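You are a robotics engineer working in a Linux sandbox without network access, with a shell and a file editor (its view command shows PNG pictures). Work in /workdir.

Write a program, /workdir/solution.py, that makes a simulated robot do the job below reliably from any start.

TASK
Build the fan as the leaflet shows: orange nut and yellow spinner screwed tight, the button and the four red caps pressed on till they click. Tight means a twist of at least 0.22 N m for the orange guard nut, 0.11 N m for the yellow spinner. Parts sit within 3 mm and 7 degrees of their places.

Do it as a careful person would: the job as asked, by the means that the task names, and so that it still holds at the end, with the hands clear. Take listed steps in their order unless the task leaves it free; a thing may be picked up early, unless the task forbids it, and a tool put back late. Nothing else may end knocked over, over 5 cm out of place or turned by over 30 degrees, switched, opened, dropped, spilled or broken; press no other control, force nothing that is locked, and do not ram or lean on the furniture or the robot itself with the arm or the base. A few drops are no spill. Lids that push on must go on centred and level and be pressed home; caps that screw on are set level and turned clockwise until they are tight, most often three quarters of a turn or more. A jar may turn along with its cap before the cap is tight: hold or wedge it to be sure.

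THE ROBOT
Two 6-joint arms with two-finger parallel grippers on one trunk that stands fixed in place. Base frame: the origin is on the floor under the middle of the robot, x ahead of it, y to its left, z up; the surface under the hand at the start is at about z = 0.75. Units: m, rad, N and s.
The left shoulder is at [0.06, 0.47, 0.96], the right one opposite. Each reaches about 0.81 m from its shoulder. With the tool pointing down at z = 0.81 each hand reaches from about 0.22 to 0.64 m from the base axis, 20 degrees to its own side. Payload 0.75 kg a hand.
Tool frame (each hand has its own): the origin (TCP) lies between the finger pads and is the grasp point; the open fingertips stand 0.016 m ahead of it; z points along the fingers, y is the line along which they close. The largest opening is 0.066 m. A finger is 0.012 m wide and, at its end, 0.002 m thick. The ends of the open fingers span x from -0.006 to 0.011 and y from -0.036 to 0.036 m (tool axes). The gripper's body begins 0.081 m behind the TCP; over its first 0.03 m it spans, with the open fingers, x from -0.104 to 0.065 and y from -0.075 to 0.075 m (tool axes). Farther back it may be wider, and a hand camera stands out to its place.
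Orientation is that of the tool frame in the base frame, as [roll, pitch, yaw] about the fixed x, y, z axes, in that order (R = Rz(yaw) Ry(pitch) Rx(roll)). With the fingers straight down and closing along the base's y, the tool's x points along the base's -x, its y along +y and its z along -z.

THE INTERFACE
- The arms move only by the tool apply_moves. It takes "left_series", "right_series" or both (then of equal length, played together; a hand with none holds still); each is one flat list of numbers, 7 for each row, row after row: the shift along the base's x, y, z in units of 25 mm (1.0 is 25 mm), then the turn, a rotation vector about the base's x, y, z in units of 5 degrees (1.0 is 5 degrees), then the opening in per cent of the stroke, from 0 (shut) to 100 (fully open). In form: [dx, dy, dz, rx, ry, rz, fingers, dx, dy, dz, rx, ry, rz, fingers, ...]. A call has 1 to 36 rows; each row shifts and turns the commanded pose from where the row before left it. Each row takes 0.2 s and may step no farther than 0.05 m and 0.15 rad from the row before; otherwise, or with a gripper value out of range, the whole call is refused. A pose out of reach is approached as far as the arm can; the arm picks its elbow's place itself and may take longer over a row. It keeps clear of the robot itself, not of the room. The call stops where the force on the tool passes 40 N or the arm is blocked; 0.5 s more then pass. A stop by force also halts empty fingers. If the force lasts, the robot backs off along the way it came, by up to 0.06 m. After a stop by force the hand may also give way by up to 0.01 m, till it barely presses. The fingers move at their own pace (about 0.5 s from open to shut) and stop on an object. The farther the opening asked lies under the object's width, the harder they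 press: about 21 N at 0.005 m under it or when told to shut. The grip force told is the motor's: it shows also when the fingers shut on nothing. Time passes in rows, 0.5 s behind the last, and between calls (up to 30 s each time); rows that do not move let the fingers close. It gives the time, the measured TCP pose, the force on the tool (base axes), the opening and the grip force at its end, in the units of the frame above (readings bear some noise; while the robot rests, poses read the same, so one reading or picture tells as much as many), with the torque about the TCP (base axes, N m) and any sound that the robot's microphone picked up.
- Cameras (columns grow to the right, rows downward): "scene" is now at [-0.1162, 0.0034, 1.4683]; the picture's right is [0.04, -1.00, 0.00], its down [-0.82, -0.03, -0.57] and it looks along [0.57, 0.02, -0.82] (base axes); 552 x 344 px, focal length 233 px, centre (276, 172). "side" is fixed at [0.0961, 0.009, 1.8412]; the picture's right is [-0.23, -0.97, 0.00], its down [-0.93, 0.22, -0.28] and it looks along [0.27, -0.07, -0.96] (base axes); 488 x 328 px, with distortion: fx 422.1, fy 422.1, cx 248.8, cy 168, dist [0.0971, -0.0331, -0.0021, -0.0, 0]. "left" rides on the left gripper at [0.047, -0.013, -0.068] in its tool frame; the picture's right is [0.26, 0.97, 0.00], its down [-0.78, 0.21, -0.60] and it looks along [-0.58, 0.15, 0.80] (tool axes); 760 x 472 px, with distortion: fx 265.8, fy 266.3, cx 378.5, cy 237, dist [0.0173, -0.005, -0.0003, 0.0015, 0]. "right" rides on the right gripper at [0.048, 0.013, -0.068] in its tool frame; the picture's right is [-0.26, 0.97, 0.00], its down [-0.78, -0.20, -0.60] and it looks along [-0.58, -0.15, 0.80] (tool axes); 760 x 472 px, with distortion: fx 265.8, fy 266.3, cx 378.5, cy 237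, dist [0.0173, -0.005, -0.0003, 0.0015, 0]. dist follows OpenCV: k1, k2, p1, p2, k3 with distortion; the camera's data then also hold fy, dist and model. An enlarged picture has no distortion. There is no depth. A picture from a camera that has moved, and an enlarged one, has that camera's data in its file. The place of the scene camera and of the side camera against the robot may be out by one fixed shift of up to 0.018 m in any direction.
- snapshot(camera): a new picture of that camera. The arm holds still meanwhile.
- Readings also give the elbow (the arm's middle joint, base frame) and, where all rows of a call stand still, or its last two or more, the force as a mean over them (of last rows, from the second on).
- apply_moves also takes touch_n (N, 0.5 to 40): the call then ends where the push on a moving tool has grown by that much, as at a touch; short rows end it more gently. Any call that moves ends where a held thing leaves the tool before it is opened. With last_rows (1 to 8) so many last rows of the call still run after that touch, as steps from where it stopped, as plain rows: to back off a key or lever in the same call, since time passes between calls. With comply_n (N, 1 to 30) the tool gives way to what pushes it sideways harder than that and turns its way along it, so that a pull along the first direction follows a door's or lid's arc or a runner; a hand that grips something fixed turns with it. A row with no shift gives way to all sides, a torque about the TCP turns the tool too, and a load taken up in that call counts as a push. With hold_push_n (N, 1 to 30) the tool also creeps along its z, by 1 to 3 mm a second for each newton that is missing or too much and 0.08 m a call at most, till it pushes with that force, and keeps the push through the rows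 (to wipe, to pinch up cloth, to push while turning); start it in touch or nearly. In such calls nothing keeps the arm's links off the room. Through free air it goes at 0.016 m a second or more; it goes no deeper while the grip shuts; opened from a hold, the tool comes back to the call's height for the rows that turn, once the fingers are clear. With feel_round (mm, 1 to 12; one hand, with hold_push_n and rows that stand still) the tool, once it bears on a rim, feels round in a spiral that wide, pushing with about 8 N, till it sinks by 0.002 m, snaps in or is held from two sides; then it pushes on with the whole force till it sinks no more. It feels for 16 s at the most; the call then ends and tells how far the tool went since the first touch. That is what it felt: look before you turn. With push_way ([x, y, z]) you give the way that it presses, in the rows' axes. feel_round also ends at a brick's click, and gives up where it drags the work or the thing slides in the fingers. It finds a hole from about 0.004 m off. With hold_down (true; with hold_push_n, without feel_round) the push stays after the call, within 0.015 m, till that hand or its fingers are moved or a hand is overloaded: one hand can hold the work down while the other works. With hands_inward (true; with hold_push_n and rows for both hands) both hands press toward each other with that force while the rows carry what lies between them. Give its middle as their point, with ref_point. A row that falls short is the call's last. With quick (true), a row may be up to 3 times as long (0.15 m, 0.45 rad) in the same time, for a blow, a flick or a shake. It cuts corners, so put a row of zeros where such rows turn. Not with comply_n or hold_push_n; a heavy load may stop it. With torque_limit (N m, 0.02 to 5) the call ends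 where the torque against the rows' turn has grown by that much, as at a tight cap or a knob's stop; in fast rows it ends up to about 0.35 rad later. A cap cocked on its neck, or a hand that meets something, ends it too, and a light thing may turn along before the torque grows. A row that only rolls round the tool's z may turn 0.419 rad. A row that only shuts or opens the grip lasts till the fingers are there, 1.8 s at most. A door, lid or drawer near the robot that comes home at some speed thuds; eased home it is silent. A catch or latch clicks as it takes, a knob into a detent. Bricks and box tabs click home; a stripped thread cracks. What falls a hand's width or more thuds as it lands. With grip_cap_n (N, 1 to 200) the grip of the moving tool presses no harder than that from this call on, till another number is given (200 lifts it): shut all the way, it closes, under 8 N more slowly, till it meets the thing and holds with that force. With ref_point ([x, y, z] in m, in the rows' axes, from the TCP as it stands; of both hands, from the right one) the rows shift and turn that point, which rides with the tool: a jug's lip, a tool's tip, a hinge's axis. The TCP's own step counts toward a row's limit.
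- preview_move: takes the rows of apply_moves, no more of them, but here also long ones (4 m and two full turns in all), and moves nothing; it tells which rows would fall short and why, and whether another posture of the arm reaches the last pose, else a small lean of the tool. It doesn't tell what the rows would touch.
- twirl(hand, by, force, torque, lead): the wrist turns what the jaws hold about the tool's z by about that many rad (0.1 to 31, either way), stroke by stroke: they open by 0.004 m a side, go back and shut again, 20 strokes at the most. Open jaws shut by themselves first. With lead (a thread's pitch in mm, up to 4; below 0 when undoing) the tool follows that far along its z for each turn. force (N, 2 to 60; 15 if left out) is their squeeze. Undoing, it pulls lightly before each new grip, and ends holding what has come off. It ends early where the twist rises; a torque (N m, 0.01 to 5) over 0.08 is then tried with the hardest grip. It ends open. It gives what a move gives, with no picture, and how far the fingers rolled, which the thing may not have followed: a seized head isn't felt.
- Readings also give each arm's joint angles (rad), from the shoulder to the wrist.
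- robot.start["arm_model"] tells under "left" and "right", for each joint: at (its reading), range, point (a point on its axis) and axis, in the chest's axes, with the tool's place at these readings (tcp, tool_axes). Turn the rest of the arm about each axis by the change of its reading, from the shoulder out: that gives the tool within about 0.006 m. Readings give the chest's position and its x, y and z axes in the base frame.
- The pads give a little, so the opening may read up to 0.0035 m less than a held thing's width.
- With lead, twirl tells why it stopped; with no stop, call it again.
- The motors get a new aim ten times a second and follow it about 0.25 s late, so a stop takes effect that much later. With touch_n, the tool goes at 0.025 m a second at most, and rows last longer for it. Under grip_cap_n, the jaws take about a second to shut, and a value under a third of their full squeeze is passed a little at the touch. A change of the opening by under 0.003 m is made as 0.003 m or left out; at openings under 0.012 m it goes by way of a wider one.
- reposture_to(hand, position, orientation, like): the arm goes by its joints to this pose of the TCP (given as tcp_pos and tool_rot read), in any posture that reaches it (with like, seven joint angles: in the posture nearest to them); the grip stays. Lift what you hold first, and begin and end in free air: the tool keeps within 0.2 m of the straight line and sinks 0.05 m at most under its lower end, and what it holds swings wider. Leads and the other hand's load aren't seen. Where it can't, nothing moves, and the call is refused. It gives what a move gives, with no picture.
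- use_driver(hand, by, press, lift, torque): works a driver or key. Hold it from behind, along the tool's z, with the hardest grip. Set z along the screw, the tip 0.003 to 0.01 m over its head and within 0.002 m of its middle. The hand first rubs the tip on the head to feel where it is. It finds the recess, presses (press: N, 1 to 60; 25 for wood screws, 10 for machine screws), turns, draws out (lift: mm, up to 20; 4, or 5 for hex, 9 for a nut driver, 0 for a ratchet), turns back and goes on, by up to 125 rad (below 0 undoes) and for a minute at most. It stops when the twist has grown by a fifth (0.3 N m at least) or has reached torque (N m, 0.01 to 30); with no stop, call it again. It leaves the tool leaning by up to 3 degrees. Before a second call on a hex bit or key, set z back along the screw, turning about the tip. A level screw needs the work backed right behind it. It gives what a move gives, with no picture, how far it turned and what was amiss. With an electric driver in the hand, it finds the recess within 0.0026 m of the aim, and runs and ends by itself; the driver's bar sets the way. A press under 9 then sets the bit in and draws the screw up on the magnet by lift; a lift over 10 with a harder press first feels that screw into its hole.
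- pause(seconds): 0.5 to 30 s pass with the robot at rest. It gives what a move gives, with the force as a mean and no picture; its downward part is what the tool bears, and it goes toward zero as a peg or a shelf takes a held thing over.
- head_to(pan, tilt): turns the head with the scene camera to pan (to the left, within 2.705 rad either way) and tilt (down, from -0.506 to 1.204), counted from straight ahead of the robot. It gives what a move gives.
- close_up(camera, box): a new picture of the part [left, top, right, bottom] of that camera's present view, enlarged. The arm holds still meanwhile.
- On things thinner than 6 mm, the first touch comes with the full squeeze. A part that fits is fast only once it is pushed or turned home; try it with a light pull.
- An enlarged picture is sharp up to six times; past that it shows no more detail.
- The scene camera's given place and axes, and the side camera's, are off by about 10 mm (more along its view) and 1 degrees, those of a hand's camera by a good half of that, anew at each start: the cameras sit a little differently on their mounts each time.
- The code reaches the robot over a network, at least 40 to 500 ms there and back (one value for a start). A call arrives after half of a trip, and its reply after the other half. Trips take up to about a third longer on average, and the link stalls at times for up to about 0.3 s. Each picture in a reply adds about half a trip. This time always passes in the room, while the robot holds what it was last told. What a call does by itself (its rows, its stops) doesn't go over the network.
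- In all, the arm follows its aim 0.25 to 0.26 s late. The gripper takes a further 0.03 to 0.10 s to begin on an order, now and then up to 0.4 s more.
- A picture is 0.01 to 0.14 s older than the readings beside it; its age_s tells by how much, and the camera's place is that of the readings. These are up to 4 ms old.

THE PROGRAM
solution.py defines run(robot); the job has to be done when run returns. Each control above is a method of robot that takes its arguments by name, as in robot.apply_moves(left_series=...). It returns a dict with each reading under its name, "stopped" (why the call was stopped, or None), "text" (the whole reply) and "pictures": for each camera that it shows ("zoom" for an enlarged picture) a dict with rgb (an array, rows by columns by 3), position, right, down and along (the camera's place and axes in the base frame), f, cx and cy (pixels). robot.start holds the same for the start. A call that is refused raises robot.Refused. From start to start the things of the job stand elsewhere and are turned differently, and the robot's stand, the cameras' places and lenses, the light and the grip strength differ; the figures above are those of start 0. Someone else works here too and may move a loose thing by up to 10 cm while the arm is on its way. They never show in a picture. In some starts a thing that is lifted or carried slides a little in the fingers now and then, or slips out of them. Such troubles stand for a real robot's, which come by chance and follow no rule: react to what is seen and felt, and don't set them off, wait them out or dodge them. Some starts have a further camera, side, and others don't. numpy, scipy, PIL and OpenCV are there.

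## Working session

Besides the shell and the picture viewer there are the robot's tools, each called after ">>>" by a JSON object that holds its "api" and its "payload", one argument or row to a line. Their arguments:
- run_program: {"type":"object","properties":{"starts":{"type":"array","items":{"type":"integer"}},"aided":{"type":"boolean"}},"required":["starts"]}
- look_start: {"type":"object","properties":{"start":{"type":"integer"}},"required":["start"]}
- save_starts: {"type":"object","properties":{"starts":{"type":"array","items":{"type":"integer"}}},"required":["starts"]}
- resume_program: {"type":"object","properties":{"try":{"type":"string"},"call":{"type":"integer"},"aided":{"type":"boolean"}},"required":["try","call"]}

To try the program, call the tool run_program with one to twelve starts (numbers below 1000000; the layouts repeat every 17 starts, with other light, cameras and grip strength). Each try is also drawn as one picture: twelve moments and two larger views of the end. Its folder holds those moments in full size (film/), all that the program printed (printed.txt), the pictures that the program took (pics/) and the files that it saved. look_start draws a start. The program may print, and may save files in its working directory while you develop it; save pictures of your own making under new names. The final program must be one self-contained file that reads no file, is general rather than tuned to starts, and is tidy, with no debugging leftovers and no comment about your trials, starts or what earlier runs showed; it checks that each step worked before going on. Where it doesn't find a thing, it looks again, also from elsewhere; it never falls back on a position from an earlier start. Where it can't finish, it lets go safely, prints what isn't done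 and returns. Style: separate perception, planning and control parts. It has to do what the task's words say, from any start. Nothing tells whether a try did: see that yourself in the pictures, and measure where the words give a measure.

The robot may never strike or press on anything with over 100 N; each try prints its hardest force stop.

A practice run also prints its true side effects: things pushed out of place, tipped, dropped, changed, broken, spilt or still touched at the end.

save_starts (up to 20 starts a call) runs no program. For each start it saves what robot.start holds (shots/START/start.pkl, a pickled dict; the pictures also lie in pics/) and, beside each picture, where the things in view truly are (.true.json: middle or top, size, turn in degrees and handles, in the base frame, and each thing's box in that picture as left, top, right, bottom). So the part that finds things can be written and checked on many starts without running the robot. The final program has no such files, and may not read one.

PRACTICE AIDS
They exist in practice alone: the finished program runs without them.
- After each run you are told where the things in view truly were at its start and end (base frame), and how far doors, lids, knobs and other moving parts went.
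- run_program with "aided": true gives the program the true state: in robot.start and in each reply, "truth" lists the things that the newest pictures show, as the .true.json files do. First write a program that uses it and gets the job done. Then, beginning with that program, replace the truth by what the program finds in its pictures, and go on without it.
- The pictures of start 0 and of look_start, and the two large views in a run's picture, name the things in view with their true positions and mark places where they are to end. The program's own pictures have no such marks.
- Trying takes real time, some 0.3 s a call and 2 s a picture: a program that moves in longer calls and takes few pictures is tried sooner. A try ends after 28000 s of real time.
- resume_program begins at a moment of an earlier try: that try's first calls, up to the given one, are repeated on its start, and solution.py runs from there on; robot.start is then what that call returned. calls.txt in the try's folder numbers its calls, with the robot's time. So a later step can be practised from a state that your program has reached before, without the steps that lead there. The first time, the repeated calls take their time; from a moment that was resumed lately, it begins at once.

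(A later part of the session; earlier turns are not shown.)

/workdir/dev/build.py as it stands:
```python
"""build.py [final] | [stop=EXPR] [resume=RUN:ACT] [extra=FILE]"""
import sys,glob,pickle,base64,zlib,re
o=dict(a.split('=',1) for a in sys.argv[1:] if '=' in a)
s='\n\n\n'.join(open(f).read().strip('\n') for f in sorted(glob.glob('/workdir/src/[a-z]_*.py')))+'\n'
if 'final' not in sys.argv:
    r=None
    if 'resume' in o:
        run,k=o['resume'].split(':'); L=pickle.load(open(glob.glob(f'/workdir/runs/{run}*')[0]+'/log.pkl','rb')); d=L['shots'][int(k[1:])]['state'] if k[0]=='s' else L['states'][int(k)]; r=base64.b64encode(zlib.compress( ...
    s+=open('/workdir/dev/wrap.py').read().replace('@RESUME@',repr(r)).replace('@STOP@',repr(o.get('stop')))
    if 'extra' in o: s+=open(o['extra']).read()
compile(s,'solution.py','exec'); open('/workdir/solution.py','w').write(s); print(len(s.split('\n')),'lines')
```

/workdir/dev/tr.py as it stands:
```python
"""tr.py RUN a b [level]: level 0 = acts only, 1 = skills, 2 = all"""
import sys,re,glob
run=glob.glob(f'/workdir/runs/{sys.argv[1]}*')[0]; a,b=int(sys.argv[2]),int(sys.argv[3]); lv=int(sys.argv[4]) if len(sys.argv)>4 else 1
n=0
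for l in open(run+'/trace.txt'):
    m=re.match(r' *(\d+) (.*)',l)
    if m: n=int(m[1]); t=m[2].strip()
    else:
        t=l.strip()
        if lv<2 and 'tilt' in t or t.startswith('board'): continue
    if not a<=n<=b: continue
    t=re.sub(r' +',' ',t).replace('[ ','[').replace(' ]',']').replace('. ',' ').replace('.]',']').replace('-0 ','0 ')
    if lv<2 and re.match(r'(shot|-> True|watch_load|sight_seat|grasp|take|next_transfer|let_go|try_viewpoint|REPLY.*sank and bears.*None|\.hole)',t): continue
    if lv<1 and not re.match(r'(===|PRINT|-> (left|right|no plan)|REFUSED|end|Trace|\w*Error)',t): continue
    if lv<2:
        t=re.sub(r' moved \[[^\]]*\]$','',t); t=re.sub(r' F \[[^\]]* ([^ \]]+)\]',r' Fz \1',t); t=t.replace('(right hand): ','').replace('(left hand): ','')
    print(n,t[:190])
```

```bash
cd /workdir && cat src/n_job.py src/m_skills.py
```

```text
# ======================================================================================
# Control: the job
# ======================================================================================

MOST_ACTIONS = 70
MOST_SETBACKS = 16


class Job(Hands):
    """Works through the leaflet, and picks up again after setbacks."""

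    def __init__(self, robot):
        super().__init__(robot)
        self.station = None         # where the fan is to be built
        self.surveyed = False

    @property
    def undone(self):
        return [self.pending] * bool(self.pending) + (self.world.steps_left if self.world else STEPS)

    def next_transfer(self):
        world, kind = self.world, self.world.steps_left[0].kind
        if not any(part.kind is kind for part in world.loose):
            raise Setback(f"the {kind.name} is nowhere to be seen")
        if self.station is not None:
            if stands_at(world, self.station):
                self.station = world.foot.place
            plan = plan_next(self.chains, world, self.station)
            if plan.part:
                return plan
        self.station = plan_station(self.chains, world)
        plan = plan_next(self.chains, world, self.station)
        if not plan.part:
            raise Setback(f"no way is found to fit the {kind.name}")
        return plan

    def secure(self, step):
        """Looks at a part on its seat, and screws or presses it home if it is not there yet."""
        height = self.height_on_seat(step)
        if height is None:
            self.pending = None
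            raise Setback(f"the {step.kind.name} is not on its seat")
        if self.fast and height < max(2.5 * MM, 3.5 * MM * (not step.rest)):
            self.pending = None
        elif step.twist:
            self.screw_on(step)
        else:
            self.push_on(step)

    def act(self):
        """Does the next thing that is due."""
        if self.load:
            return self.put_back()
        if not self.surveyed:
            self.survey()
            self.surveyed = True
        if self.pending:
            return self.secure(self.pending)
        plan = self.next_transfer()
        if plan.part in self.world.fan:
            self.drag(plan)
        elif self.take(plan):
            if plan.step:
                self.bring_home(plan.step)
            else:
                self.set_down(plan.spot, plan.hold)

    def put_back(self):
        """Returns the part in the hand to where it was taken from, or lets it be if that fails."""
        load = self.load
        self.surveyed = False
        try:
            self.set_down(load.origin, inverse(load.held))
        finally:
            if self.load:
                self.let_go(load.arm, FULL_OPENING)

    def recover(self):
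        """Frees the hands from whatever they were at."""
        self.surveyed = False
        if self.load and not self.load.arm.holds(self.load.kind):
            self.load = None
        obstacles = Obstacles(self.world)
        for arm in self.arms.values():
            if self.load and arm is self.load.arm:
                arm.ease()
                self.lift_clear()
            elif obstacles.room(arm.chain, arm.tool, arm.opening) < 10 * MM:
                self.let_go(arm, min(FULL_OPENING, arm.opening + 8 * MM))

    def work(self):
        setbacks, troubled = 0, False
        for _ in range(MOST_ACTIONS):
            if not self.undone or setbacks > MOST_SETBACKS:
                break
            try:
                if troubled:
                    troubled = False
                    self.recover()
                self.act()
            except Setback as setback:
                print(f"Setback: {setback}.")
                setbacks, troubled = setbacks + 1, True

    def finish(self):
        """Leaves nothing in the hands and takes them clear of the work."""
        self.recover()
        if self.load:
            self.put_back()
        for arm in self.arms.values():
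            self.park(arm)


def run(robot):
    job = Job(robot)
    try:
        job.begin()
        job.work()
        job.finish()
    except Setback as setback:
        print(f"Stopped: {setback}.")
    if job.undone:
        print("Not done: " + ", ".join(step.kind.name for step in job.undone) + ".")
    else:
        print("The fan is built.")

# ======================================================================================
# Control: handling the parts
# ======================================================================================

SEATING_TRIES = 5
WOUND_BACK, STROKE = -2.75, 5.2     # the wrist's angle before a stroke of screwing, and the stroke
MOST_STROKES = 12


@dataclass
class Load:
    """A part in a hand."""
    arm: Arm
    part: Part
    held: np.ndarray        # its pose in the tool frame
    origin: np.ndarray      # where it was taken from

    @property
    def kind(self):
        return self.part.kind

    @property
    def place(self):
        return self.arm.tool @ self.held

    @property
    def cloud(self):
        return apply(self.held, self.kind.cloud[::3])


class Hands(Crew):
    """The single actions of the job. Each one checks its result and raises a Setback if that is amiss."""
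    load = None
    pending = None      # the step whose part is on its seat but has not yet been seen to be home
    fast = False        # whether that part needs no more screwing or pressing

    def find_fan(self, shot, load=(), world=None):
        if not any(track_fan(shot, world or self.world, within, load) for within in (4 * MM, 25 * MM, 120 * MM)):
            raise Setback("the fan is not where it was")

    def find_again(self, arm, part):
        """Measures a part from close by. Tells whether it lies as it was thought to."""
        world, before = self.world, part.place
        shot = self.look(arm, around(part.kind, part.place, 20 * MM))
        if part in world.fan:
            self.find_fan(shot)
        else:
            part.place = refind(shot, world, part)
            if part.place is None:
                world.forget(part)
                raise Setback(f"the {part.kind.name} is not where it was")
        change = difference(part.place, before)
        return length(change[:3]) < 10 * MM and length(change[3:]) < 8 * DEG

    def grasp(self, plan):
        """Shuts a hand on a part. If the part turns out to lie otherwise, it only notes that and gives False."""
        arm, part = self.arms[plan.side], plan.part
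        self.travel(arm, backed(part.place @ plan.hold, LOOK_BACK), GRIPS[part.kind].wide)
        if not self.find_again(arm, part):
            return False
        goal = part.place @ plan.hold
        if arm.approach(goal, way=goal[:3, 2]) > 3 * MM:
            raise Setback(f"the fingers did not get round the {part.kind.name}")
        arm.shut()
        if not arm.holds(part.kind):
            raise Setback(f"the fingers shut to {arm.opening / MM:.0f} mm on the {part.kind.name}")
        return True

    def take(self, plan):
        """Lifts a part and measures how it lies in the hand."""
        if not self.grasp(plan):
            return False
        arm, part = self.arms[plan.side], plan.part
        held = inverse(arm.tool) @ part.place
        held = shifted(held, [0, inverse(plan.hold)[1, 3] - held[1, 3], 0])
        self.world.forget(part)
        self.load = Load(arm, part, held, part.place)
        self.lift_clear()
        self.watch_load()
        return True

    def lift_clear(self):
        """Raises the part in the hand straight up, off the board or out of whatever it stands in."""
        load, arm, cloud = self.load, self.load.arm, self.world.cloud()
        around_it = cloud[np.linalg.norm(cloud[:, :2] - load.place[:2, 3], axis=1) < load.kind.radius + 3 * MM]
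        height = max(45 * MM, around_it[:, 2].max(initial=0) + 12 * MM - load.place[2, 3])
        top = arm.chain.drawn_in(lifted(arm.tool, min(height, 90 * MM)))
        arm.move(lifted(arm.tool, 15 * MM), 0.3)
        arm.move(top)

    def watch_load(self, *subjects):
        """Checks that the part is still in the hand and measures how it lies there."""
        load = self.load
        if not load.arm.holds(load.kind):
            raise Setback(f"the {load.kind.name} has slipped out of the fingers")
        shot = self.look(load.arm, np.vstack([around(load.kind, load.place, 8 * MM), *subjects]))
        held = held_pose(shot, load.kind, load.held, self.world.parts)
        if held is None:
            raise Setback(f"the {load.kind.name} does not show in the hand")
        load.held, load.part.place = held, shot.tool @ held
        return shot

    def carry(self, place):
        load = self.load
        self.travel(load.arm, load.arm.chain.drawn_in(place @ inverse(load.held)), load=load.cloud)

    def let_go(self, arm, opening):
        """Opens the fingers and draws them off the part."""
        arm.ease()
        arm.open_to(opening)
        self.load = None
        arm.move(backed(arm.tool, 20 * MM), 0.3)
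        arm.move(arm.chain.drawn_in(backed(arm.tool, LOOK_BACK - 20 * MM)))

    def set_down(self, spot, hold):
        """Leaves the part in the hand at a spot on the board."""
        load = self.load
        arm, part = load.arm, load.part
        self.travel(arm, arm.chain.drawn_in(lifted(spot @ hold, 35 * MM)), load=load.cloud)
        self.watch_load()
        goal = plan_lowering(arm.chain, self.world, load.kind, spot, hold, load.held)
        arm.approach(lifted(goal, 4 * MM), load.held[:3, 3])
        arm.push(2)
        part.place = settled(load.place)
        self.let_go(arm, GRIPS[part.kind].wide)
        self.world.loose.append(part)
        self.find_again(arm, part)

    def drag(self, plan):
        """Draws the fan along the board, taking some of its weight so that its feet slide."""
        before = plan.part.place
        if not self.grasp(plan):
            return
        arm = self.arms[plan.side]
        start = arm.tool
        goal = plan.spot @ inverse(before) @ start
        try:
            for _ in range(7):
                if arm.miss(start)[2] > -4 * MM:
                    arm.nudge(np.r_[7 * MM * UP, 0, 0, 0])
            for tool in waypoints(start, goal, int(length(arm.miss(goal)) / (15 * MM)) + 3)[1:] + [goal]:
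                step = difference(lifted(tool, 4 * MM), arm.tool)
                arm.nudge(step * min(1, 25 * MM / length(step[:3])))
                if not arm.holds(plan.part.kind):
                    raise Setback("the fan has slipped out of the fingers")
        finally:
            motion = difference(arm.tool, start) * [1, 1, 0, 0, 0, 1]
            self.world.move_fan(nudged(plan.part.place, motion) @ inverse(plan.part.place))
        arm.ease()
        self.let_go(arm, GRIPS[plan.part.kind].wide)
        self.find_fan(self.look(arm))

    def sight_seat(self, step):
        """Measures the part in the hand and the fan in the same pictures."""
        frame = around(CAP, lifted(self.world.seat(step), max(0.0, step.entry - CAP.height)))
        self.find_fan(self.watch_load(frame), [self.load.part])

    def choose_turn(self, step):
        turn = plan_seating(self.load.arm.chain, self.world, step, self.load.held)
        if turn is None:
            raise Setback(f"the {step.kind.name} cannot be brought to its seat as it lies in the hand")
        return turn

    def hand_at_seat(self, step, turn):
        return self.world.seat(step) @ turn @ inverse(self.load.held)

    def insert(self, step, turn):
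        """Lowers the part in the hand onto its seat. Gives how high over its home it has come to rest."""
        arm, point = self.load.arm, self.load.held[:3, 3]
        arm.approach(lifted(self.hand_at_seat(step, turn), step.entry + HOVER), point)
        self.sight_seat(step)
        goal = self.hand_at_seat(step, turn)
        arm.creep(lifted(goal, step.entry + 2 * MM), point)
        if step.kind is REAR:
            if arm.creep(lifted(goal, -1.5 * MM), point, press=7 * MM) < 6 * MM:
                arm.shuffle(self.world.foot.place)
        else:
            arm.feel_in(step.push)
        return -arm.miss(goal, point)[2]

    def press(self, arm, step, clicks):
        """Pushes down ever harder until there are more clicks than this."""
        for extra in (2, 6):
            if self.link.clicks == clicks:
                arm.push(step.push + extra, 2.4)

    def bring_home(self, step):
        """Puts the part in the hand on its seat, clicks it on if it clicks, and lets go."""
        load, world = self.load, self.world
        arm, clicks = load.arm, self.link.clicks
        self.carry(lifted(world.seat(step) @ self.choose_turn(step), step.over + HOVER + 22 * MM))
        self.sight_seat(step)
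        turn = self.choose_turn(step)
        for _ in range(SEATING_TRIES):
            self.carry(lifted(world.seat(step) @ turn, step.over + HOVER + 22 * MM))
            if self.insert(step, turn) < (step.entry + step.rest) / 2 or self.link.clicks > clicks:
                break
            self.lift_clear()
        else:
            raise Setback(f"the {step.kind.name} does not go onto its seat")
        if step.clicks:
            self.press(arm, step, clicks)
        load.part.place = load.place @ inverse(turn)
        world.fit(load.part, step)
        self.pending, self.fast = step, not step.twist and (not step.clicks or self.link.clicks > clicks)
        self.let_go(arm, GRIPS[step.kind].loose)

    def height_on_seat(self, step):
        """How high over its home a fitted part sits; None if it is off its seat, and then it counts as loose again."""
        part, below = self.world.fitted[step], self.world.up_to(step)
        arm = self.bring_eye_to(middle_of(step.kind, part.place))
        shot, before = self.look(arm, around(step.kind, part.place, 15 * MM)), below.foot.place
        self.find_fan(shot, [part], below)
        seat = below.seat(step)
        over = inverse(seat) @ below.foot.place @ inverse(before) @ part.place
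        place = seated_pose(shot, below, step, seat @ pose(over[2, 3] * UP, rot_z(heading(over[:3, 0]))))
        if place is not None:
            part.place, error = place, inverse(seat) @ place
            if is_seated(step, error):
                if step.kind is REAR:
                    self.world.centre_under_guard()
                return error[2, 3]
            self.world.loose.append(part)
        del self.world.fitted[step]
        return None

    def centre_over(self, arm, step):
        """Brings the open fingers down around a part on the shaft, with the wrist wound back."""
        goal = screwing_pose(arm.chain, step, self.world.foot.place, WOUND_BACK)
        self.travel(arm, lifted(goal, SCREW_LOOK), GRIPS[step.kind].wide)
        self.find_fan(self.look(arm, around(step.kind, self.world.fitted[step].place, 15 * MM)))
        goal = screwing_pose(arm.chain, step, self.world.foot.place, WOUND_BACK)
        if arm.approach(goal) > 3 * MM:
            raise Setback(f"the fingers did not get round the {step.kind.name}")
        arm.ease()
        return goal

    def run_down(self, arm, step, idle):
        """One stroke with a soft grip. Tells whether the part has come up snug."""
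        arm.shut(SOFT_GRIP)
        if not arm.holds(step.kind):
            raise Setback(f"the fingers shut to {arm.opening / MM:.0f} mm on the {step.kind.name}")
        for _ in range(4):
            arm.roll(STROKE / 4)
            if arm.twist > idle + 0.08:
                return True
        return False

    def tighten(self, arm, step, idle):
        """One stroke with the full grip, in small steps. Tells whether the part is tight."""
        arm.shut()
        while arm.angles[5] < WOUND_BACK + STROKE:
            arm.roll(0.03 if arm.twist > idle + 0.08 else 0.1)
            if arm.twist > idle + step.twist:
                return True
        return False

    def screw_on(self, step):
        """Screws a part on that sits on the start of its thread."""
        arm = min(self.arms.values(), key=lambda arm: screwing_cost(arm.chain, step, self.world.foot.place))
        goal, snug, idles = self.centre_over(arm, step), False, []
        for stroke in range(MOST_STROKES):
            arm.roll(0.15)
            idles.append(arm.twist)
            idle = np.median(idles)
            if snug or stroke >= 8:
                if self.tighten(arm, step, idle):
                    self.fast = True
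                    return self.let_go(arm, GRIPS[step.kind].wide)
                snug = False
            else:
                snug = self.run_down(arm, step, idle)
            arm.open_to(GRIPS[step.kind].wide)
            arm.roll(WOUND_BACK - arm.angles[5])
            miss = arm.miss(goal)
            if length(miss[:2]) > 2 * MM or abs(miss[2]) > 2.5 * MM:
                goal = self.centre_over(arm, step)
        raise Setback(f"the {step.kind.name} does not come tight")

    def push_on(self, step):
        """Presses a part on with the shut fingertips."""
        part, clicks = self.world.fitted[step], self.link.clicks
        plan = plan_push(self.chains, self.world, step)
        if not plan.part:
            raise Setback(f"the top of the {step.kind.name} cannot be reached")
        arm = self.arms[plan.side]
        self.travel(arm, arm.chain.drawn_in(lifted(self.world.seat(step) @ plan.hold, 30 * MM)), GRIPS[step.kind].wide)
        self.find_fan(self.look(arm, around(step.kind, part.place)))
        goal = self.world.seat(step) @ plan.hold
        arm.shut()
        arm.approach(lifted(goal, step.rest + 2 * MM))
        self.press(arm, step, clicks)
        self.fast = True
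        arm.move(arm.chain.drawn_in(lifted(arm.tool, 30 * MM)))
        arm.open_to(GRIPS[step.kind].wide)
```

```bash
cd /workdir && cat src/k_arm.py src/l_crew.py src/d_world.py
```

```text
# ======================================================================================
# Control: the arms
# ======================================================================================

READING_NOISE = np.repeat([0.07 * MM, 1.2e-3], 3)
JOINT_NOISE = 0.5e-3
ROW_UNITS = np.repeat([25 * MM, 5 * DEG], 3)
ROW_TIME, MOST_ROWS = 0.2, 36
FULL_GRIP, SOFT_GRIP = 200, 5.5


class Setback(Exception):
    """Something did not go as planned; the caller may look again and retry."""


class Link:
    """Passes calls to the robot, keeps its newest readings and counts the clicks that it hears."""

    def __init__(self, robot):
        self.robot, self.readings, self.clicks = robot, robot.start, 0

    def call(self, name, **arguments):
        try:
            reply = getattr(self.robot, name)(**arguments)
        except self.robot.Refused as refusal:
            raise Setback(f"{name} was refused: {refusal}") from None
        if "left_tcp_pos" in reply:
            self.readings = reply
        self.clicks += any(sound in str(reply.get("heard")) for sound in ("snap", "click"))
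        return reply


class Arm:
    """Moves one hand. Poses given to it and by it are true ones: the readings with their errors taken out."""

    def __init__(self, link, side):
        self.link, self.side = link, side
        self.chain = Chain(link.readings, side)
        self.lens = Lens(inverse(self.read_tool()) @ View(link.readings["pictures"][side]).told, self.chain)
        self.fingers = self.opening
        self.lose_aim()

    def reading(self, name):
        return self.link.readings[f"{self.side}_{name}"]

    def read_tool(self):
        return pose(self.reading("tcp_pos"), Rotation.from_euler("xyz", self.reading("tool_rot")).as_matrix())

    def read_angles(self):
        """The joint readings, made finer by the tool's readings."""
        coarse = self.chain.signs * np.array(self.reading("joint angles"))[Chain.MOVING]
        slope = self.chain.jacobian(coarse) / READING_NOISE[:, None]
        miss = difference(self.read_tool(), self.chain.forward(coarse)) / READING_NOISE
        return coarse + np.linalg.solve(slope.T @ slope + np.eye(6) / JOINT_NOISE ** 2, slope.T @ miss)

    @property
    def angles(self):
        return self.read_angles() + self.lens.errors[6:]

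    @property
    def tool(self):
        return self.chain.forward(self.angles)

    @property
    def opening(self):
        return self.reading("opening")

    @property
    def twist(self):
        """The torque against a clockwise turn of the hand, with the wrist's friction in it."""
        return -float(self.read_tool()[:3, 2] @ self.reading("torque"))

    def lose_aim(self):
        """Falls back on an estimate of the aimed pose, which the robot has set by itself."""
        self.lead = np.zeros(6)         # how far each joint's aim is ahead to overcome friction
        self.sag = self.chain.sag(self.angles)
        self.aim, self.aim_known = self.chain.forward(self.read_angles() + self.sag), False

    def learn_aim(self):
        """Sets the aimed pose outright, so that it is known exactly. The hand has to be in free air."""
        if not self.aim_known:
            self.link.call("reposture_to", hand=self.side, position=self.aim[:3, 3].tolist(),
                           orientation=Rotation.from_matrix(self.aim[:3, :3]).as_euler("xyz").tolist(),
                           like=list(self.reading("joint angles")))
            self.aim_known = True

    def play(self, steps, **options):
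        percent = float(np.clip(100 * self.fingers / FULL_OPENING, 0, 100))
        series = [float(x) for step in steps for x in (*(step / ROW_UNITS), percent)]
        return self.link.call("apply_moves", **{self.side + "_series": series}, **options)

    def send(self, steps, **options):
        """Plays steps of the aimed pose, one to a row."""
        reply = self.play(steps, **options)
        for step in steps:
            self.aim = nudged(self.aim, step)
        stopped = reply["stopped"] or ("out of reach" if "out of reach" in reply["text"] else None)
        if stopped:
            self.lose_aim()
            raise Setback(f"the {self.side} arm stopped: {stopped}")

    def push(self, force, seconds=1.6, **options):
        """Goes straight down until the hand bears on something with a force."""
        self.play([np.zeros(6)] * round(seconds / ROW_TIME), hold_push_n=force, push_way=(-UP).tolist(), **options)
        self.lose_aim()

    def feel_in(self, force, radius=4 * MM):
        """Goes down onto a rim, feels round for the way in and then pushes on with a force."""
        self.push(force, 2 * ROW_TIME, feel_round=radius / MM)

    def shift_aim(self, step):
        count = int(np.ceil(max(length(step[:3]) / 0.01, length(step[3:]) / 0.05, 1e-3)))
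        self.send([step / count] * count)

    def take_up(self, change, angles):
        slack = self.chain.slack(angles)
        self.lead = np.clip(self.lead + change, -slack, slack)

    def follow(self, path):
        """Runs through joint angles, one set to a row, leading each joint by its friction."""
        for first in range(0, len(path), MOST_ROWS):
            previous, aims = self.angles, [self.chain.solve(self.aim)]
            self.sag = aims[0] - self.read_angles() - self.lead
            for angles in path[first:first + MOST_ROWS]:
                self.take_up(4 * (angles - previous), angles)
                self.sag = self.sag + self.chain.sag(angles) - self.chain.sag(previous)
                aims.append(angles - self.lens.errors[6:] + self.sag + self.lead)
                previous = angles
            poses = [self.chain.forward(aim) for aim in aims]
            self.send([difference(b, a) for a, b in zip(poses, poses[1:])])

    def move(self, target, speed=0.5):
        self.follow(line(self.chain, self.angles, target, speed))

    def roll(self, angle):
        """Turns the last joint alone."""
        count = int(np.ceil(abs(angle) / 0.4))
        self.send([np.r_[0, 0, 0, self.aim[:3, 2] * angle / count]] * count)

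    def nudge(self, step):
        """Shifts the aimed pose by a small step, whatever the hand has reached."""
        before = self.angles
        asked = self.chain.solve(nudged(self.tool, step)) - before
        self.shift_aim(step)
        self.take_up(asked - (self.angles - before), before)

    def miss(self, target, point=np.zeros(3)):
        """How far a point that rides with the tool is from where a target pose would have it."""
        return apply(target, point) - apply(self.tool, point)

    def creep(self, target, point=np.zeros(3), way=-UP, press=10 * MM):
        """Steps along a way to a pose, keeping a point that rides with the tool on its line.

        It ends early where the hand has fallen behind its aim by press. Gives the distance that is left.
        """
        behind = 0.0
        while True:
            tool, miss = self.tool, self.miss(target, point)
            here, left = apply(tool, point), miss @ way
            if left < 0.8 * MM or behind > press:
                return left
            forward = np.clip(0.6 * left, 1.2 * MM, 4 * MM)
            turn = difference(target, tool)[3:]
            turn = 0.5 * turn * (np.abs(turn) > np.array([0.5, 0.5, 0.15]) * DEG)
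            self.nudge(np.r_[forward * way + 0.6 * (miss - left * way) - np.cross(turn, here - tool[:3, 3]), turn])
            behind = max(0.0, behind + forward - (apply(self.tool, point) - here) @ way)

    def approach(self, target, point=np.zeros(3), way=-UP):
        """Comes to a pose along a way, the last part of it in small steps. Gives the distance that is left."""
        for distance in (36 * MM, 12 * MM):
            if self.miss(target, point) @ way > distance + 6 * MM:
                self.move(shifted(target, -distance * way))
        return self.creep(target, point, way)

    def shuffle(self, axes, reach=6 * MM):
        """Works the aim to and fro along two level axes, so that a part that rests on an edge drops into place."""
        beats = [1, 1, -1, -1, -1, -1, 1, 1]
        self.send([np.r_[axes[:3, k] * beat * reach / 2, 0, 0, 0] for k in (0, 1, 0) for beat in beats])

    def ease(self):
        """Takes the push and the lead off the joints, so that the hand rests where it is."""
        self.lead = np.zeros(6)
        self.shift_aim(difference(self.chain.forward(self.read_angles() + self.sag), self.aim))

    def open_to(self, opening):
        self.fingers = opening
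        self.send([np.zeros(6)] * 2)

    def shut(self, force=FULL_GRIP):
        self.fingers = 0.0
        self.send([np.zeros(6)] * 2, grip_cap_n=force)

    def holds(self, kind):
        return -5 * MM < self.opening - GRIPS[kind].width < 3 * MM and self.opening > 1 * MM

# ======================================================================================
# Control: looking about
# ======================================================================================

HEAD_TILT = 0.96
PARKED = {"left": pose([0.28, 0.5, 1.04], facing(0)), "right": pose([0.28, -0.5, 1.04], facing(0))}
# Views of a landmark: the hand's heading against the arm's, its lean, how far short it stops, and its height.
FOOT_VIEWS = [(0, 0, 0.12, 0.99), (1.3, 0, 0.12, 0.99), (-1.3, 0, 0.12, 0.99), (0, 0.5, 0.14, 0.98)]
GUARD_VIEWS = [(0, 0.4, 0.18, 0.92), (1.3, 0, 0.1, 0.92), (2.5, 0, 0.1, 0.92), (-1.3, 0, 0.1, 0.92),
               (-2.5, 0, 0.1, 0.92)]
CLOSE_VIEWS = [(0, 0.2, 0.06, 0.09), (1.2, 0.1, 0.04, 0.09), (-1.2, 0.1, 0.04, 0.09), (0, 0.5, 0.1, 0.11)]
SWEEP_VIEWS = [(0, 0.25, 0.14, 1.0), (1.2, 0.1, 0.1, 1.0), (-1.2, 0.1, 0.1, 1.0)]


def viewpoint(chain, point, turn, tilt, short, height):
    yaw = heading(point - chain.shoulder) + turn
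    return chain.drawn_in(pose(np.r_[(point - short * level(yaw))[:2], height], facing(yaw, tilt)), 15 * MM)


def around(kind, place, margin=12 * MM):
    """Points that frame a part in a picture."""
    outline = circle(kind.radius + margin, 8)
    return apply(place, np.vstack([np.c_[outline, np.full(8, z)] for z in (-margin, kind.height + margin)]))


class Crew:
    """The arms and cameras, and what they have found out about the work place."""

    def __init__(self, robot):
        self.link = Link(robot)
        self.arms = {side: Arm(self.link, side) for side in PARKED}
        self.chains = {side: arm.chain for side, arm in self.arms.items()}
        self.scene = self.world = None

    def shoot(self, camera, lens, subjects=(), opening=None):
        """A wide view, and an enlarged one of each set of points."""
        shot = lens.shot([View(self.link.call("snapshot", camera=camera)["pictures"][camera], lens.gains)], opening)
        for points in subjects:
            box = shot.views[0].box_around(apply(inverse(shot.camera), points))
            if box[2] - box[0] < 0.8 * shot.views[0].size[0]:
                shot.views.append(View(self.link.call("close_up", camera=camera, box=box)["pictures"]["zoom"], lens.gains))
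        return shot

    def look(self, arm, *subjects):
        return self.shoot(arm.side, arm.lens, subjects, arm.opening)

    def overview(self, board):
        """The whole board as the head sees it, enlarged in three tiles."""
        tile = np.array(list(itertools.product((-0.2, 0.25), (-0.19, 0.19), (0, 0.06))))
        return self.shoot("scene", self.scene, [apply(board, tile + [0, y, 0]) for y in (0.33, -0.33, 0)])

    def travel(self, arm, target, opening=None, load=None):
        """Takes a hand through free air, while the other one keeps out of the way."""
        for other in self.arms.values():
            if other is not arm and target is not PARKED[arm.side]:
                self.park(other)
        path = plan_route(arm.chain, arm.angles, target, Obstacles(self.world), max(arm.opening, opening or 0), load,
                          1.0 if load is None else 0.7)
        if path is None:
            raise Setback(f"the {arm.side} hand finds no free way")
        arm.fingers = arm.fingers if opening is None else opening
        arm.follow(path)
        arm.learn_aim()

    def park(self, arm):
        if length(arm.miss(PARKED[arm.side])) > 50 * MM:
            self.travel(arm, PARKED[arm.side])

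    def try_viewpoint(self, arm, target):
        """Takes an open hand to a viewpoint, if that can be reached safely."""
        if not np.isfinite(arm.chain.strain(target)):
            return False
        if Obstacles(self.world).room(arm.chain, target, FULL_OPENING) < 20 * MM:
            return False
        self.travel(arm, target, FULL_OPENING)
        return True

    def bring_eye_to(self, point):
        """A hand whose camera has a point before it from close by; one is taken there if need be."""
        for arm in self.arms.values():
            ahead = apply(inverse(arm.tool @ arm.lens.mount), point)
            if length(ahead) < 0.24 and angle_between(ahead, UP) < 50 * DEG:
                return arm
        arms = sorted(self.arms.values(), key=lambda arm: length(point - arm.chain.shoulder))
        for (turn, tilt, short, height), arm in itertools.product(CLOSE_VIEWS, arms):
            if self.try_viewpoint(arm, viewpoint(arm.chain, point, turn, tilt, short, max(point[2] + height, 0.9))):
                return arm
        raise Setback("no hand can be brought to look at the fan")

    def begin(self):
        """Clears the head's view, finds the board and the large parts and learns the errors of cameras and joints."""
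        for arm in self.arms.values():
            arm.learn_aim()
            arm.fingers = FULL_OPENING
            arm.follow(arc(arm.chain, arm.angles, PARKED[arm.side], 1.0))
        for tilt in (HEAD_TILT, HEAD_TILT - 0.1, HEAD_TILT + 0.1):
            shot = self.first_look(tilt)
            if self.world:
                break
        else:
            raise Setback("the board or the fan's foot is nowhere to be seen")
        landmarks = self.world.parts
        sightings = [sight_landmark(self.scene, shot, part, self.world.without(part).loose, 6 * MM) for part in landmarks]
        for arm in self.arms.values():
            self.calibrate_arm(arm, sightings)

    def first_look(self, tilt):
        self.link.call("head_to", pan=0.0, tilt=tilt)
        wide = View(self.link.call("snapshot", camera="scene")["pictures"]["scene"])
        self.scene = Lens(wide.told)
        self.scene.gains = white_balance(self.scene.shot([wide]), WORK_PLACE, (0.08, 0.25))
        shot = self.shoot("scene", self.scene)
        board = find_board(shot)
        if board is not None:
            shot = self.overview(board)
            feet = search(shot, FOOT, board[:3, 3], BOARD_HALF)
            if feet and feet[0][0] > LEAST_SCORE[FOOT]:
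                self.world = World(board, Part(FOOT, feet[0][1]), [])
                find_missing(shot, self.world, (REAR, PROPELLER, FRONT))
        return shot

    def calibrate_arm(self, arm, sightings):
        """Looks at the large parts from several postures, and at the fingers."""
        world, lens = self.world, arm.lens
        lenses = [self.scene] + [other.lens for other in self.arms.values()]
        guard = min(world.loose or [world.foot],
                    key=lambda part: length(part.place[:3, 3] - arm.chain.shoulder) + (part.kind is PROPELLER))
        views = [(world.foot, view) for view in FOOT_VIEWS] + [(guard, view) for view in GUARD_VIEWS]
        fingers = marks = 0
        for landmark, view in views:
            if not self.try_viewpoint(arm, viewpoint(arm.chain, landmark.place[:3, 3], *view)):
                continue
            if not marks:
                lens.gains = lens.gains * white_balance(self.look(arm), world.board[:3, 3], BOARD_HALF - 0.04, world.parts)
            shot = self.look(arm)
            found = [sight_fingers(lens, shot.views[0], arm.opening, fingers < 2)]
            found += [sight_landmark(lens, shot, part, [other for other in world.parts if other is not part],
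                                     80 * MM if marks < 2 else 10 * MM if marks < 4 else 5 * MM) for part in world.parts]
            fingers, marks = fingers + bool(found[0]), marks + any(found[1:])
            sightings += found
            calibrate(lenses, [sighting for sighting in sightings if sighting])
        arm.open_to(30 * MM)
        tips = self.look(arm, apply(arm.tool, level_grid(np.zeros(3), (0.03, 0.03), 0.03).reshape(-1, 3)))
        sightings.append(sight_fingers(lens, tips.views[-1], arm.opening, False))
        calibrate(lenses, [sighting for sighting in sightings if sighting])
        if marks < 3 or not fingers:
            raise Setback(f"the {arm.side} hand's camera does not show the parts and the fingers well enough")

    def survey(self):
        """Finds the board, the fan and the loose parts afresh, from the head and then from the hands."""
        world = self.world
        for arm in self.arms.values():
            self.park(arm)
        shot = self.overview(world.board)
        board = find_board(shot)
        world.board = world.board if board is None else board
        world.loose = [part for part in world.loose if still_there(shot, world, part)]
        fan_found = track_fan(shot, world, 4 * MM) or track_fan(shot, world, 130 * MM)
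        find_missing(shot, world, dict.fromkeys(missing_kinds(world)))
        for view, y in itertools.product(SWEEP_VIEWS, (-0.3, -0.1, 0.1, 0.3)):
            if fan_found and not missing_kinds(world):
                return
            arm = self.arms["left" if y > 0 else "right"]
            if self.try_viewpoint(arm, viewpoint(arm.chain, apply(world.board, [0, y, 0]), *view)):
                shot = self.look(arm)
                fan_found = fan_found or track_fan(shot, world, 130 * MM)
                find_missing(shot, world, dict.fromkeys(missing_kinds(world)))
        if not fan_found:
            raise Setback("the fan is nowhere to be seen")

# ======================================================================================
# The leaflet's steps, and what is known of the work place
# ======================================================================================


@dataclass(eq=False)
class Step:
    """One part to be fitted. The heights are those of its underside above its home."""
    kind: Kind
    home: np.ndarray        # its pose in the foot's frame
    over: float             # where it is clear of everything below it
    entry: float            # where it meets what it goes on
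    rest: float = 0.0       # where it comes to rest unless it is pressed or screwed on
    push: float = 4.0       # the force to set it on with
    twist: float = 0.0      # the torque to tighten it with, with a margin over what the task asks
    clicks: bool = False


STEPS = [Step(BUTTON, pose(PEG + 2 * MM * UP), 8 * MM, 8 * MM, 3 * MM, 14, clicks=True),
         Step(REAR, pose(95 * MM * UP), 61 * MM, 17.5 * MM),
         Step(NUT, pose(98.1 * MM * UP), 57.9 * MM, 14.4 * MM, 5.4 * MM, twist=0.38),
         Step(PROPELLER, pose(117 * MM * UP), 39 * MM, 39 * MM),
         Step(SPINNER, pose(145 * MM * UP), 11 * MM, 11 * MM, 5.5 * MM, twist=0.24),
         Step(FRONT, pose(137.1 * MM * UP), 30 * MM, 12.7 * MM),
         *(Step(CAP, lifted(on_pin_circle(angle), 141 * MM), 8.8 * MM, 8.8 * MM, 3 * MM, 10, clicks=True)
           for angle in PIN_ANGLES)]


@dataclass(eq=False)
class Part:
    kind: Kind
    place: np.ndarray


@dataclass
class World:
    board: np.ndarray
    foot: Part
    loose: list                                     # the parts that lie about; one in a hand is not among them
    fitted: dict = field(default_factory=dict)      # the part on the fan for each step, in the order of fitting

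    @property
    def fan(self):
        return [self.foot, *self.fitted.values()]

    @property
    def parts(self):
        return self.fan + self.loose

    @property
    def steps_left(self):
        return [step for step in STEPS if step not in self.fitted]

    def on_fan(self, kind):
        return next((part for part in self.fan if part.kind is kind), None)

    def steps_for(self, kind):
        """The steps that a part may be used for: the one whose turn it is, else all that are left of its kind."""
        left = self.steps_left
        return left[:1] if left[0].kind is kind else [step for step in left if step.kind is kind]

    def seat(self, step):
        """A step's home in the base frame. The rear guard has play, so what goes on its pins is reckoned from it."""
        if step.kind in (FRONT, CAP):
            return self.on_fan(REAR).place @ inverse(STEPS[1].home) @ step.home
        return self.foot.place @ step.home

    def cloud(self):
        return np.vstack([apply(part.place, part.kind.cloud) for part in self.parts])

    def forget(self, part):
        self.loose = [other for other in self.loose if other is not part]

    def fit(self, part, step):
        self.forget(part)
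        self.fitted[step] = part

    def centre_under_guard(self):
        """Reckons the foot from the rear guard on it, which shows far better."""
        guard = self.on_fan(REAR)
        place = guard.place
        self.move_fan(place @ inverse(self.seat(STEPS[1])))
        guard.place = place

    def move_fan(self, motion):
        for part in self.fan:
            part.place = motion @ part.place

    def beyond_board(self, points):
        """How far points lie outside the board's edge; negative on the board."""
        return (np.abs(apply(inverse(self.board), points)[..., :2]) - BOARD_HALF).max(-1)

    def floor(self, points):
        return np.where(self.beyond_board(points) < 0, BOARD_TOP, TABLE_TOP)

    def copy(self):
        return World(self.board, replace(self.foot), [replace(part) for part in self.loose],
                     {step: replace(part) for step, part in self.fitted.items()})

    def without(self, *parts):
        return World(self.board, self.foot, [part for part in self.loose if part not in parts], self.fitted)

    def up_to(self, step):
        """The world without a fitted step's part."""
        return World(self.board, self.foot, self.loose, {s: part for s, part in self.fitted.items() if s is not step})

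    def before(self, step, foot_place):
        """The world as it will be when a step's turn has come, with the foot at a given place."""
        earlier = STEPS[:STEPS.index(step)]
        loose = [part for part in self.loose if part.kind is step.kind or all(part.kind is not s.kind for s in earlier)]
        return World(self.board, Part(FOOT, foot_place), loose, {s: Part(s.kind, foot_place @ s.home) for s in earlier})
```

```bash
cd /workdir && python dev/build.py 'stop=D.setbacks>=3'
```

```text
2722 lines
```

>>> {"api": "run_program", "payload": {
  "starts": [0,2,5],
  "aided": true
}}

```text
start 0: the program ran to its end; ended at 768 s after 438 calls; force stops 0; side effects: none; picture: runs/053_start0/film.png
truly, at the start (base frame, m): fan foot with motor middle [0.523, -0.029, 0.835], turned -69.0 degrees; rear guard middle [0.5, 0.31, 0.785], turned -90.0 degrees; blue propeller middle [0.37, 0.165, 0.771], turned -90.0 degrees; front guard middle [0.471, -0.379, 0.785], turned -17.0 degrees; black push button middle [0.455, -0.199, 0.766], turned 150.0 degrees; orange guard nut middle [0.57, -0.19, 0.764], turned 85.0 degrees; yellow spinner middle [0.291, -0.168, 0.768], turned 87.0 degrees; red guard cap middle [0.275, -0.148, 0.758], turned 86.0 degrees; red guard cap middle [0.311, -0.371, 0.766], turned 111.0 degrees; red guard cap middle [0.39, -0.234, 0.766], turned 35.0 degrees; red guard cap middle [0.314, -0.29, 0.766], turned 68.0 degrees; fan parts board middle [0.445, 0.01, 0.754], turned -90.0 degrees; desk fan leaflet middle [0.766, 0.008, 0.883], turned -95.0 degrees
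truly, at the end (base frame, m): fan foot with motor middle [0.335, -0.021, 0.834], turned -104.0 degrees; rear guard middle [0.363, -0.029, 0.879], turned -104.0 degrees; blue propeller middle [0.362, -0.029, 0.888], turned -35.0 degrees; front guard middle [0.471, -0.379, 0.785], turned -17.0 degrees; black push button middle [0.267, -0.006, 0.786], turned -108.0 degrees; orange guard nut middle [0.363, -0.029, 0.862], turned 74.0 degrees; yellow spinner middle [0.353, -0.173, 0.768], turned 65.0 degrees; red guard cap middle [0.464, -0.204, 0.766], turned 48.0 degrees; red guard cap middle [0.311, -0.371, 0.766], turned 111.0 degrees; red guard cap middle [0.39, -0.234, 0.766], turned 35.0 degrees; red guard cap middle [0.314, -0.29, 0.766], turned 68.0 degrees; clothes peg jaw middle [0.5, -0.679, 0.86], turned to -0.0 degrees (shut 0.0, open 18.0); clothes peg middle [0.511, -0.679, 0.86], turned -89.0 degrees; clothes peg jaw middle [0.538, -0.679, 0.86], turned to -0.0 degrees (shut 0.0, open 18.0); clothes peg middle [0.549, -0.679, 0.86], turned -92.0 degrees; clothes peg jaw middle [0.583, -0.68, 0.86], turned to -0.0 degrees (shut 0.0, open 18.0)
truly, parts that move: clothes peg jaw turns from 0 (shut) to 18 (open) degrees: -0 at the start, -0 to -0 on the way, -0 at the end; clothes peg jaw turns from 0 (shut) to 18 (open) degrees: -0 at the start, -0 to -0 on the way, -0 at the end; clothes peg jaw turns from 0 (shut) to 18 (open) degrees: -0 at the start, -0 to -0 on the way, -0 at the end; clothes peg jaw turns from 0 (shut) to 18 (open) degrees: -0 at the start, -0 to -0 on the way, -0 at the end
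115 Setback: the right arm stopped: stopped in row 7 (right hand): the held thing left the tool; the commanded pose is now the measured one.
403 Setback: the propeller is not on its seat.
438 Setback: the propeller is nowhere to be seen.
halted
calls 438 cpu 104 wall 595

start 2: the program ran to its end; ended at 449 s after 235 calls; force stops 0; side effects: none; picture: runs/053_start2/film.png
truly, at the start (base frame, m): fan foot with motor middle [0.506, 0.161, 0.835], turned -90.0 degrees; rear guard middle [0.55, 0.46, 0.785], turned -90.0 degrees; blue propeller middle [0.42, 0.315, 0.771], turned -90.0 degrees; front guard middle [0.573, -0.183, 0.785], turned 72.0 degrees; black push button middle [0.328, -0.122, 0.762], turned -11.0 degrees; orange guard nut middle [0.554, -0.015, 0.764], turned 88.0 degrees; yellow spinner middle [0.451, -0.019, 0.768], turned 38.0 degrees; red guard cap middle [0.368, 0.051, 0.766], turned 97.0 degrees; red guard cap middle [0.354, -0.255, 0.759], turned -13.0 degrees; red guard cap middle [0.422, -0.144, 0.766], turned 178.0 degrees; red guard cap middle [0.428, -0.237, 0.766], turned -65.0 degrees; fan parts board middle [0.495, 0.16, 0.754], turned -90.0 degrees
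truly, at the end (base frame, m): fan foot with motor middle [0.506, 0.161, 0.835], turned -90.0 degrees; rear guard middle [0.55, 0.46, 0.785], turned -90.0 degrees; blue propeller middle [0.42, 0.315, 0.771], turned -90.0 degrees; front guard middle [0.573, -0.183, 0.785], turned 72.0 degrees; black push button middle [0.435, 0.16, 0.788], turned 98.0 degrees; orange guard nut middle [0.554, -0.015, 0.764], turned 88.0 degrees; yellow spinner middle [0.451, -0.019, 0.768], turned 38.0 degrees; red guard cap middle [0.555, 0.3, 0.766], turned 143.0 degrees; red guard cap middle [0.354, -0.255, 0.759], turned -13.0 degrees; red guard cap middle [0.422, -0.144, 0.766], turned 178.0 degrees; red guard cap middle [0.428, -0.237, 0.766], turned -65.0 degrees; clothes peg jaw middle [0.55, -0.529, 0.86], turned to -0.0 degrees (shut 0.0, open 18.0); clothes peg middle [0.561, -0.529, 0.86], turned -89.0 degrees; clothes peg middle [0.549, -0.618, 0.86], turned -85.0 degrees; clothes peg jaw middle [0.588, -0.529, 0.86], turned to -0.0 degrees (shut 0.0, open 18.0); clothes peg middle [0.599, -0.529, 0.86], turned -92.0 degrees
truly, parts that move: clothes peg jaw turns from 0 (shut) to 18 (open) degrees: -0 at the start, -0 to -0 on the way, -0 at the end; clothes peg jaw turns from 0 (shut) to 18 (open) degrees: -0 at the start, -0 to -0 on the way, -0 at the end; clothes peg jaw turns from 0 (shut) to 18 (open) degrees: -0 at the start, -0 to -0 on the way, -0 at the end; clothes peg jaw turns from 0 (shut) to 18 (open) degrees: -0 at the start, -0 to -0 on the way, -0 at the end; clothes peg jaw turns from 0 (shut) to 18 (open) degrees: -0 at the start, -0 to -0 on the way, -0 at the end
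166 Setback: the rear guard is nowhere to be seen.
201 Setback: the rear guard is nowhere to be seen.
235 Setback: the rear guard is nowhere to be seen.
halted
calls 235 cpu 126 wall 381

start 5: the program ran to its end; ended at 338 s after 159 calls; force stops 0; side effects: none; picture: runs/053_start5/film.png
truly, at the start (base frame, m): fan foot with motor middle [0.53, 0.045, 0.835], turned -88.0 degrees; rear guard middle [0.6, 0.36, 0.785], turned -90.0 degrees; blue propeller middle [0.47, 0.215, 0.771], turned -90.0 degrees; front guard middle [0.6, -0.24, 0.785], turned -90.0 degrees; black push button middle [0.412, -0.086, 0.766], turned 163.0 degrees; orange guard nut middle [0.67, -0.108, 0.764], turned 105.0 degrees; yellow spinner middle [0.572, -0.115, 0.768], turned -73.0 degrees; red guard cap middle [0.396, -0.299, 0.766], turned 127.0 degrees; red guard cap middle [0.439, -0.306, 0.766], turned 59.0 degrees; red guard cap middle [0.486, -0.261, 0.766], turned -147.0 degrees; red guard cap middle [0.474, -0.204, 0.766], turned 80.0 degrees; fan parts board middle [0.545, 0.06, 0.754], turned -90.0 degrees
truly, at the end (base frame, m): fan foot with motor middle [0.531, 0.045, 0.835], turned -88.0 degrees; rear guard middle [0.6, 0.36, 0.785], turned -90.0 degrees; blue propeller middle [0.47, 0.215, 0.771], turned -90.0 degrees; front guard middle [0.611, -0.396, 0.783], turned -74.0 degrees; black push button middle [0.412, -0.086, 0.766], turned 163.0 degrees; orange guard nut middle [0.587, -0.234, 0.764], turned 30.0 degrees; yellow spinner middle [0.43, -0.254, 0.768], turned 3.0 degrees; red guard cap middle [0.396, -0.299, 0.766], turned 127.0 degrees; red guard cap middle [0.439, -0.306, 0.766], turned 59.0 degrees; red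 guard cap middle [0.486, -0.261, 0.766], turned -147.0 degrees; red guard cap middle [0.474, -0.204, 0.766], turned 80.0 degrees; clothes peg middle [0.611, -0.629, 0.86], turned -89.0 degrees; clothes peg jaw middle [0.638, -0.629, 0.86], turned to -0.0 degrees (shut 0.0, open 18.0); clothes peg middle [0.649, -0.629, 0.86], turned -92.0 degrees
truly, parts that move: clothes peg jaw turns from 0 (shut) to 18 (open) degrees: -0 at the start, -0 to -0 on the way, -0 at the end; clothes peg jaw turns from 0 (shut) to 18 (open) degrees: -0 at the start, -0 to -0 on the way, -0 at the end; clothes peg jaw turns from 0 (shut) to 18 (open) degrees: -0 at the start, -0 to -0 on the way, -0 at the end; clothes peg jaw turns from 0 (shut) to 18 (open) degrees: -0 at the start, -0 to -0 on the way, -0 at the end; tumble dryer water tank slides from 0 (shut) to 200 (open) mm: 0 at the start, 0 to 0 on the way, 0 at the end; clothes peg jaw turns from 0 (shut) to 18 (open) degrees: -0 at the start, -0 to -0 on the way, -0 at the end
149 Setback: no way is found to fit the button.
155 Setback: no way is found to fit the button.
159 Setback: no way is found to fit the button.
halted
calls 159 cpu 647 wall 843
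```

```bash
cd /workdir && python dev/tr.py 053_start0 0 440 0 | cut -c1-230 | head -220
```

```text
58 === act 0 cpu 8 wall 83
63 -> right button [459.5 -193.3 757.3] tilt 0.0 yaw 0.0 err [4.5 5.7 -0.2] tilt 0 tilt -8 cost 0.2 step 0 (73s)
98 === act 1 cpu 85 wall 230
100 === act 2 cpu 85 wall 231
100 -> right spinner [294.4 -165 757] tilt 0.1 yaw 0.0 err [3.4 3 -0.5] tilt 0 tilt 0 cost 0.2 to [468.8 -199.6 757] (5s)
115 PRINT Setback: the right arm stopped: stopped in row 7 the held thing left the tool; the commanded pose is now the measured one.
115 === act 3 cpu 90 wall 247
121 -> right cap [270.4 -146 758.2] tilt 90.8 yaw 141.0 err [4.4 3.1 0] tilt 90 tilt 58 cost 5.9 to [468.8 -199.6 759.7]
150 === act 4 cpu 93 wall 278
150 -> right foot [553.9 -12.6 756.7] tilt 0.0 yaw -157.9 err [3.8 5.4 -0.3] tilt 0 tilt 33 cost 1.6 to [358.8 -26.8 757]
191 === act 5 cpu 95 wall 317
191 -> left rear guard [496.2 316.9 757.6] tilt 0.1 yaw 1.1 err [-3.8 6.8 0] tilt 0 tilt 0 cost 0.0 step 1
228 === act 6 cpu 98 wall 356
229 === act 7 cpu 98 wall 357
229 -> right nut [575.1 -182.6 756.9] tilt 0.3 yaw -0.0 err [5.1 7.4 -0.1] tilt 0 tilt 8 cost 0.0 step 2
264 === act 8 cpu 100 wall 391
372 === act 9 cpu 101 wall 512
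374 === act 10 cpu 102 wall 514
374 -> left propeller [368.8 169.3 757] tilt 0.2 yaw -0.9 err [-1.3 4.2 0] tilt 0 tilt 15 cost 0.3 step 3
402 === act 11 cpu 102 wall 560
403 PRINT Setback: the propeller is not on its seat.
403 === act 12 cpu 103 wall 561
438 PRINT Setback: the propeller is nowhere to be seen.
438 === act 13 cpu 104 wall 595
438 end cpu 104 wall 595
```

```bash
cd /workdir && cat dev/tr.py && cat dev/rep.py && cat dev/view.py
```

```text
"""tr.py RUN a b [level]: level 0 = acts only, 1 = skills, 2 = all"""
import sys,re,glob
run=glob.glob(f'/workdir/runs/{sys.argv[1]}*')[0]; a,b=int(sys.argv[2]),int(sys.argv[3]); lv=int(sys.argv[4]) if len(sys.argv)>4 else 1
n=0
for l in open(run+'/trace.txt'):
    m=re.match(r' *(\d+) (.*)',l)
    if m: n=int(m[1]); t=m[2].strip()
    else:
        t=l.strip()
        if lv<2 and 'tilt' in t or t.startswith('board'): continue
    if not a<=n<=b: continue
    t=re.sub(r' +',' ',t).replace('[ ','[').replace(' ]',']').replace('. ',' ').replace('.]',']').replace('-0 ','0 ')
    if lv<2 and re.match(r'(shot|-> True|watch_load|sight_seat|grasp|take|next_transfer|let_go|try_viewpoint|REPLY.*sank and bears.*None|\.hole)',t): continue
    if lv<1 and not re.match(r'(===|PRINT|-> (left|right|no plan)|REFUSED|end|Trace|\w*Error)',t): continue
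    if lv<2:
        t=re.sub(r' moved \[[^\]]*\]$','',t); t=re.sub(r' F \[[^\]]* ([^ \]]+)\]',r' Fz \1',t); t=t.replace('(right hand): ','').replace('(left hand): ','')
    print(n,t[:190])
"""Replays shots of a run offline."""
exec(open('/workdir/dev/off.py').read())
_w=open('/workdir/dev/wrap.py').read()
exec(_w[_w.index('KINDS ='):_w.index('RESUME =')]); exec(_w[_w.index('def load_world'):_w.index('def dump_lens')]); exec(_w[_w.index('def load_job'):_w.index('def patch')])
class Rb: start={}
class Run:
    def __init__(s,name):
        s.dir=glob.glob(f'/workdir/runs/{name}*')[0]; s.L=pickle.load(open(s.dir+'/log.pkl','rb'))
        s.files=[f for f in sorted(glob.glob(s.dir+'/pics/*.png'),key=lambda f:(int(os.path.basename(f).split('_')[0]),f)) if not os.path.basename(f).startswith('000_')]
        s.n0=s.L.get('n0',0)
    def index(s,call): return min(range(len(s.L['shots'])),key=lambda i:abs(s.L['shots'][i]['state']['call']-call))
    def pic(s,k):
        f=s.files[k]; d=json.load(open(f[:-4]+'.json')); d['rgb']=cv2.imread(f)[:,:,::-1]; return d
    def shot(s,call):
        d=s.L['shots'][s.index(call)]; j=load_job(Rb,d['state']); lens=j.scene if d['camera']=='scene' else j.arms[d['camera']].lens
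        return j,lens.shot([View(s.pic(d['first']+k),lens.gains) for k in range(d['count'])],d['opening'])
    def after(s,call):
        c=s.L['shots'][s.index(call)]['state']['call']
        return load_job(Rb,min([d for d in s.L['states']+[x['state'] for x in s.L['shots']] if d['call']>=c and d is not s.L['shots'][s.index(call)]['state']],key=lambda d:d['call']))
    def truth(s,call):
        for n,k,r in s.L['calls'][:call-s.n0][::-1]:
            if n=='snapshot' and r.get('truth'): return r['truth']
def overlay(shot,parts,v=-1,scale=1,others=()):
    view=shot.views[v]; items=[]
    for p in parts:
        pl=inverse(shot.camera)@p.place; o=outline_of(view,p.kind.mesh,pl,shot.bodies([q for q in [*parts,*others] if q is not p]))
        if len(o.edges)<3: continue
        pts,px,n=o.locate(p.kind.mesh,pl); span=int(np.clip(.6*MM*view.f/np.median(pts[:,2]),2,70)); off,clear=find_edges(o,px,n,span)
        good=(clear>.3)&(np.abs(off)<3*np.hypot(.35,.07*MM*view.f/pts[:,2])); items+=[(px[good],(0,255,0)),(px[~good],(255,0,255))]
    return draw(view,items,scale)
"""view.py RUN:call[:view[:a|b]] ... ; a = state after"""
exec(open('/workdir/dev/rep.py').read()); ims=[]
for a in sys.argv[1:]:
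    a=a.split(':'); r=Run(a[0]); j,shot=r.shot(int(a[1])); w=j if a[-1]=='b' else r.after(int(a[1])); parts=list(w.world.parts)
    if j.load: parts=[p for p in parts if length((p.place-j.load.part.place)[:3,3])>.01]+[j.load.part]
    ims.append(overlay(shot,parts,int(a[2]) if len(a)>2 else -1))
montage(ims,2 if len(ims)>1 else 1)
```

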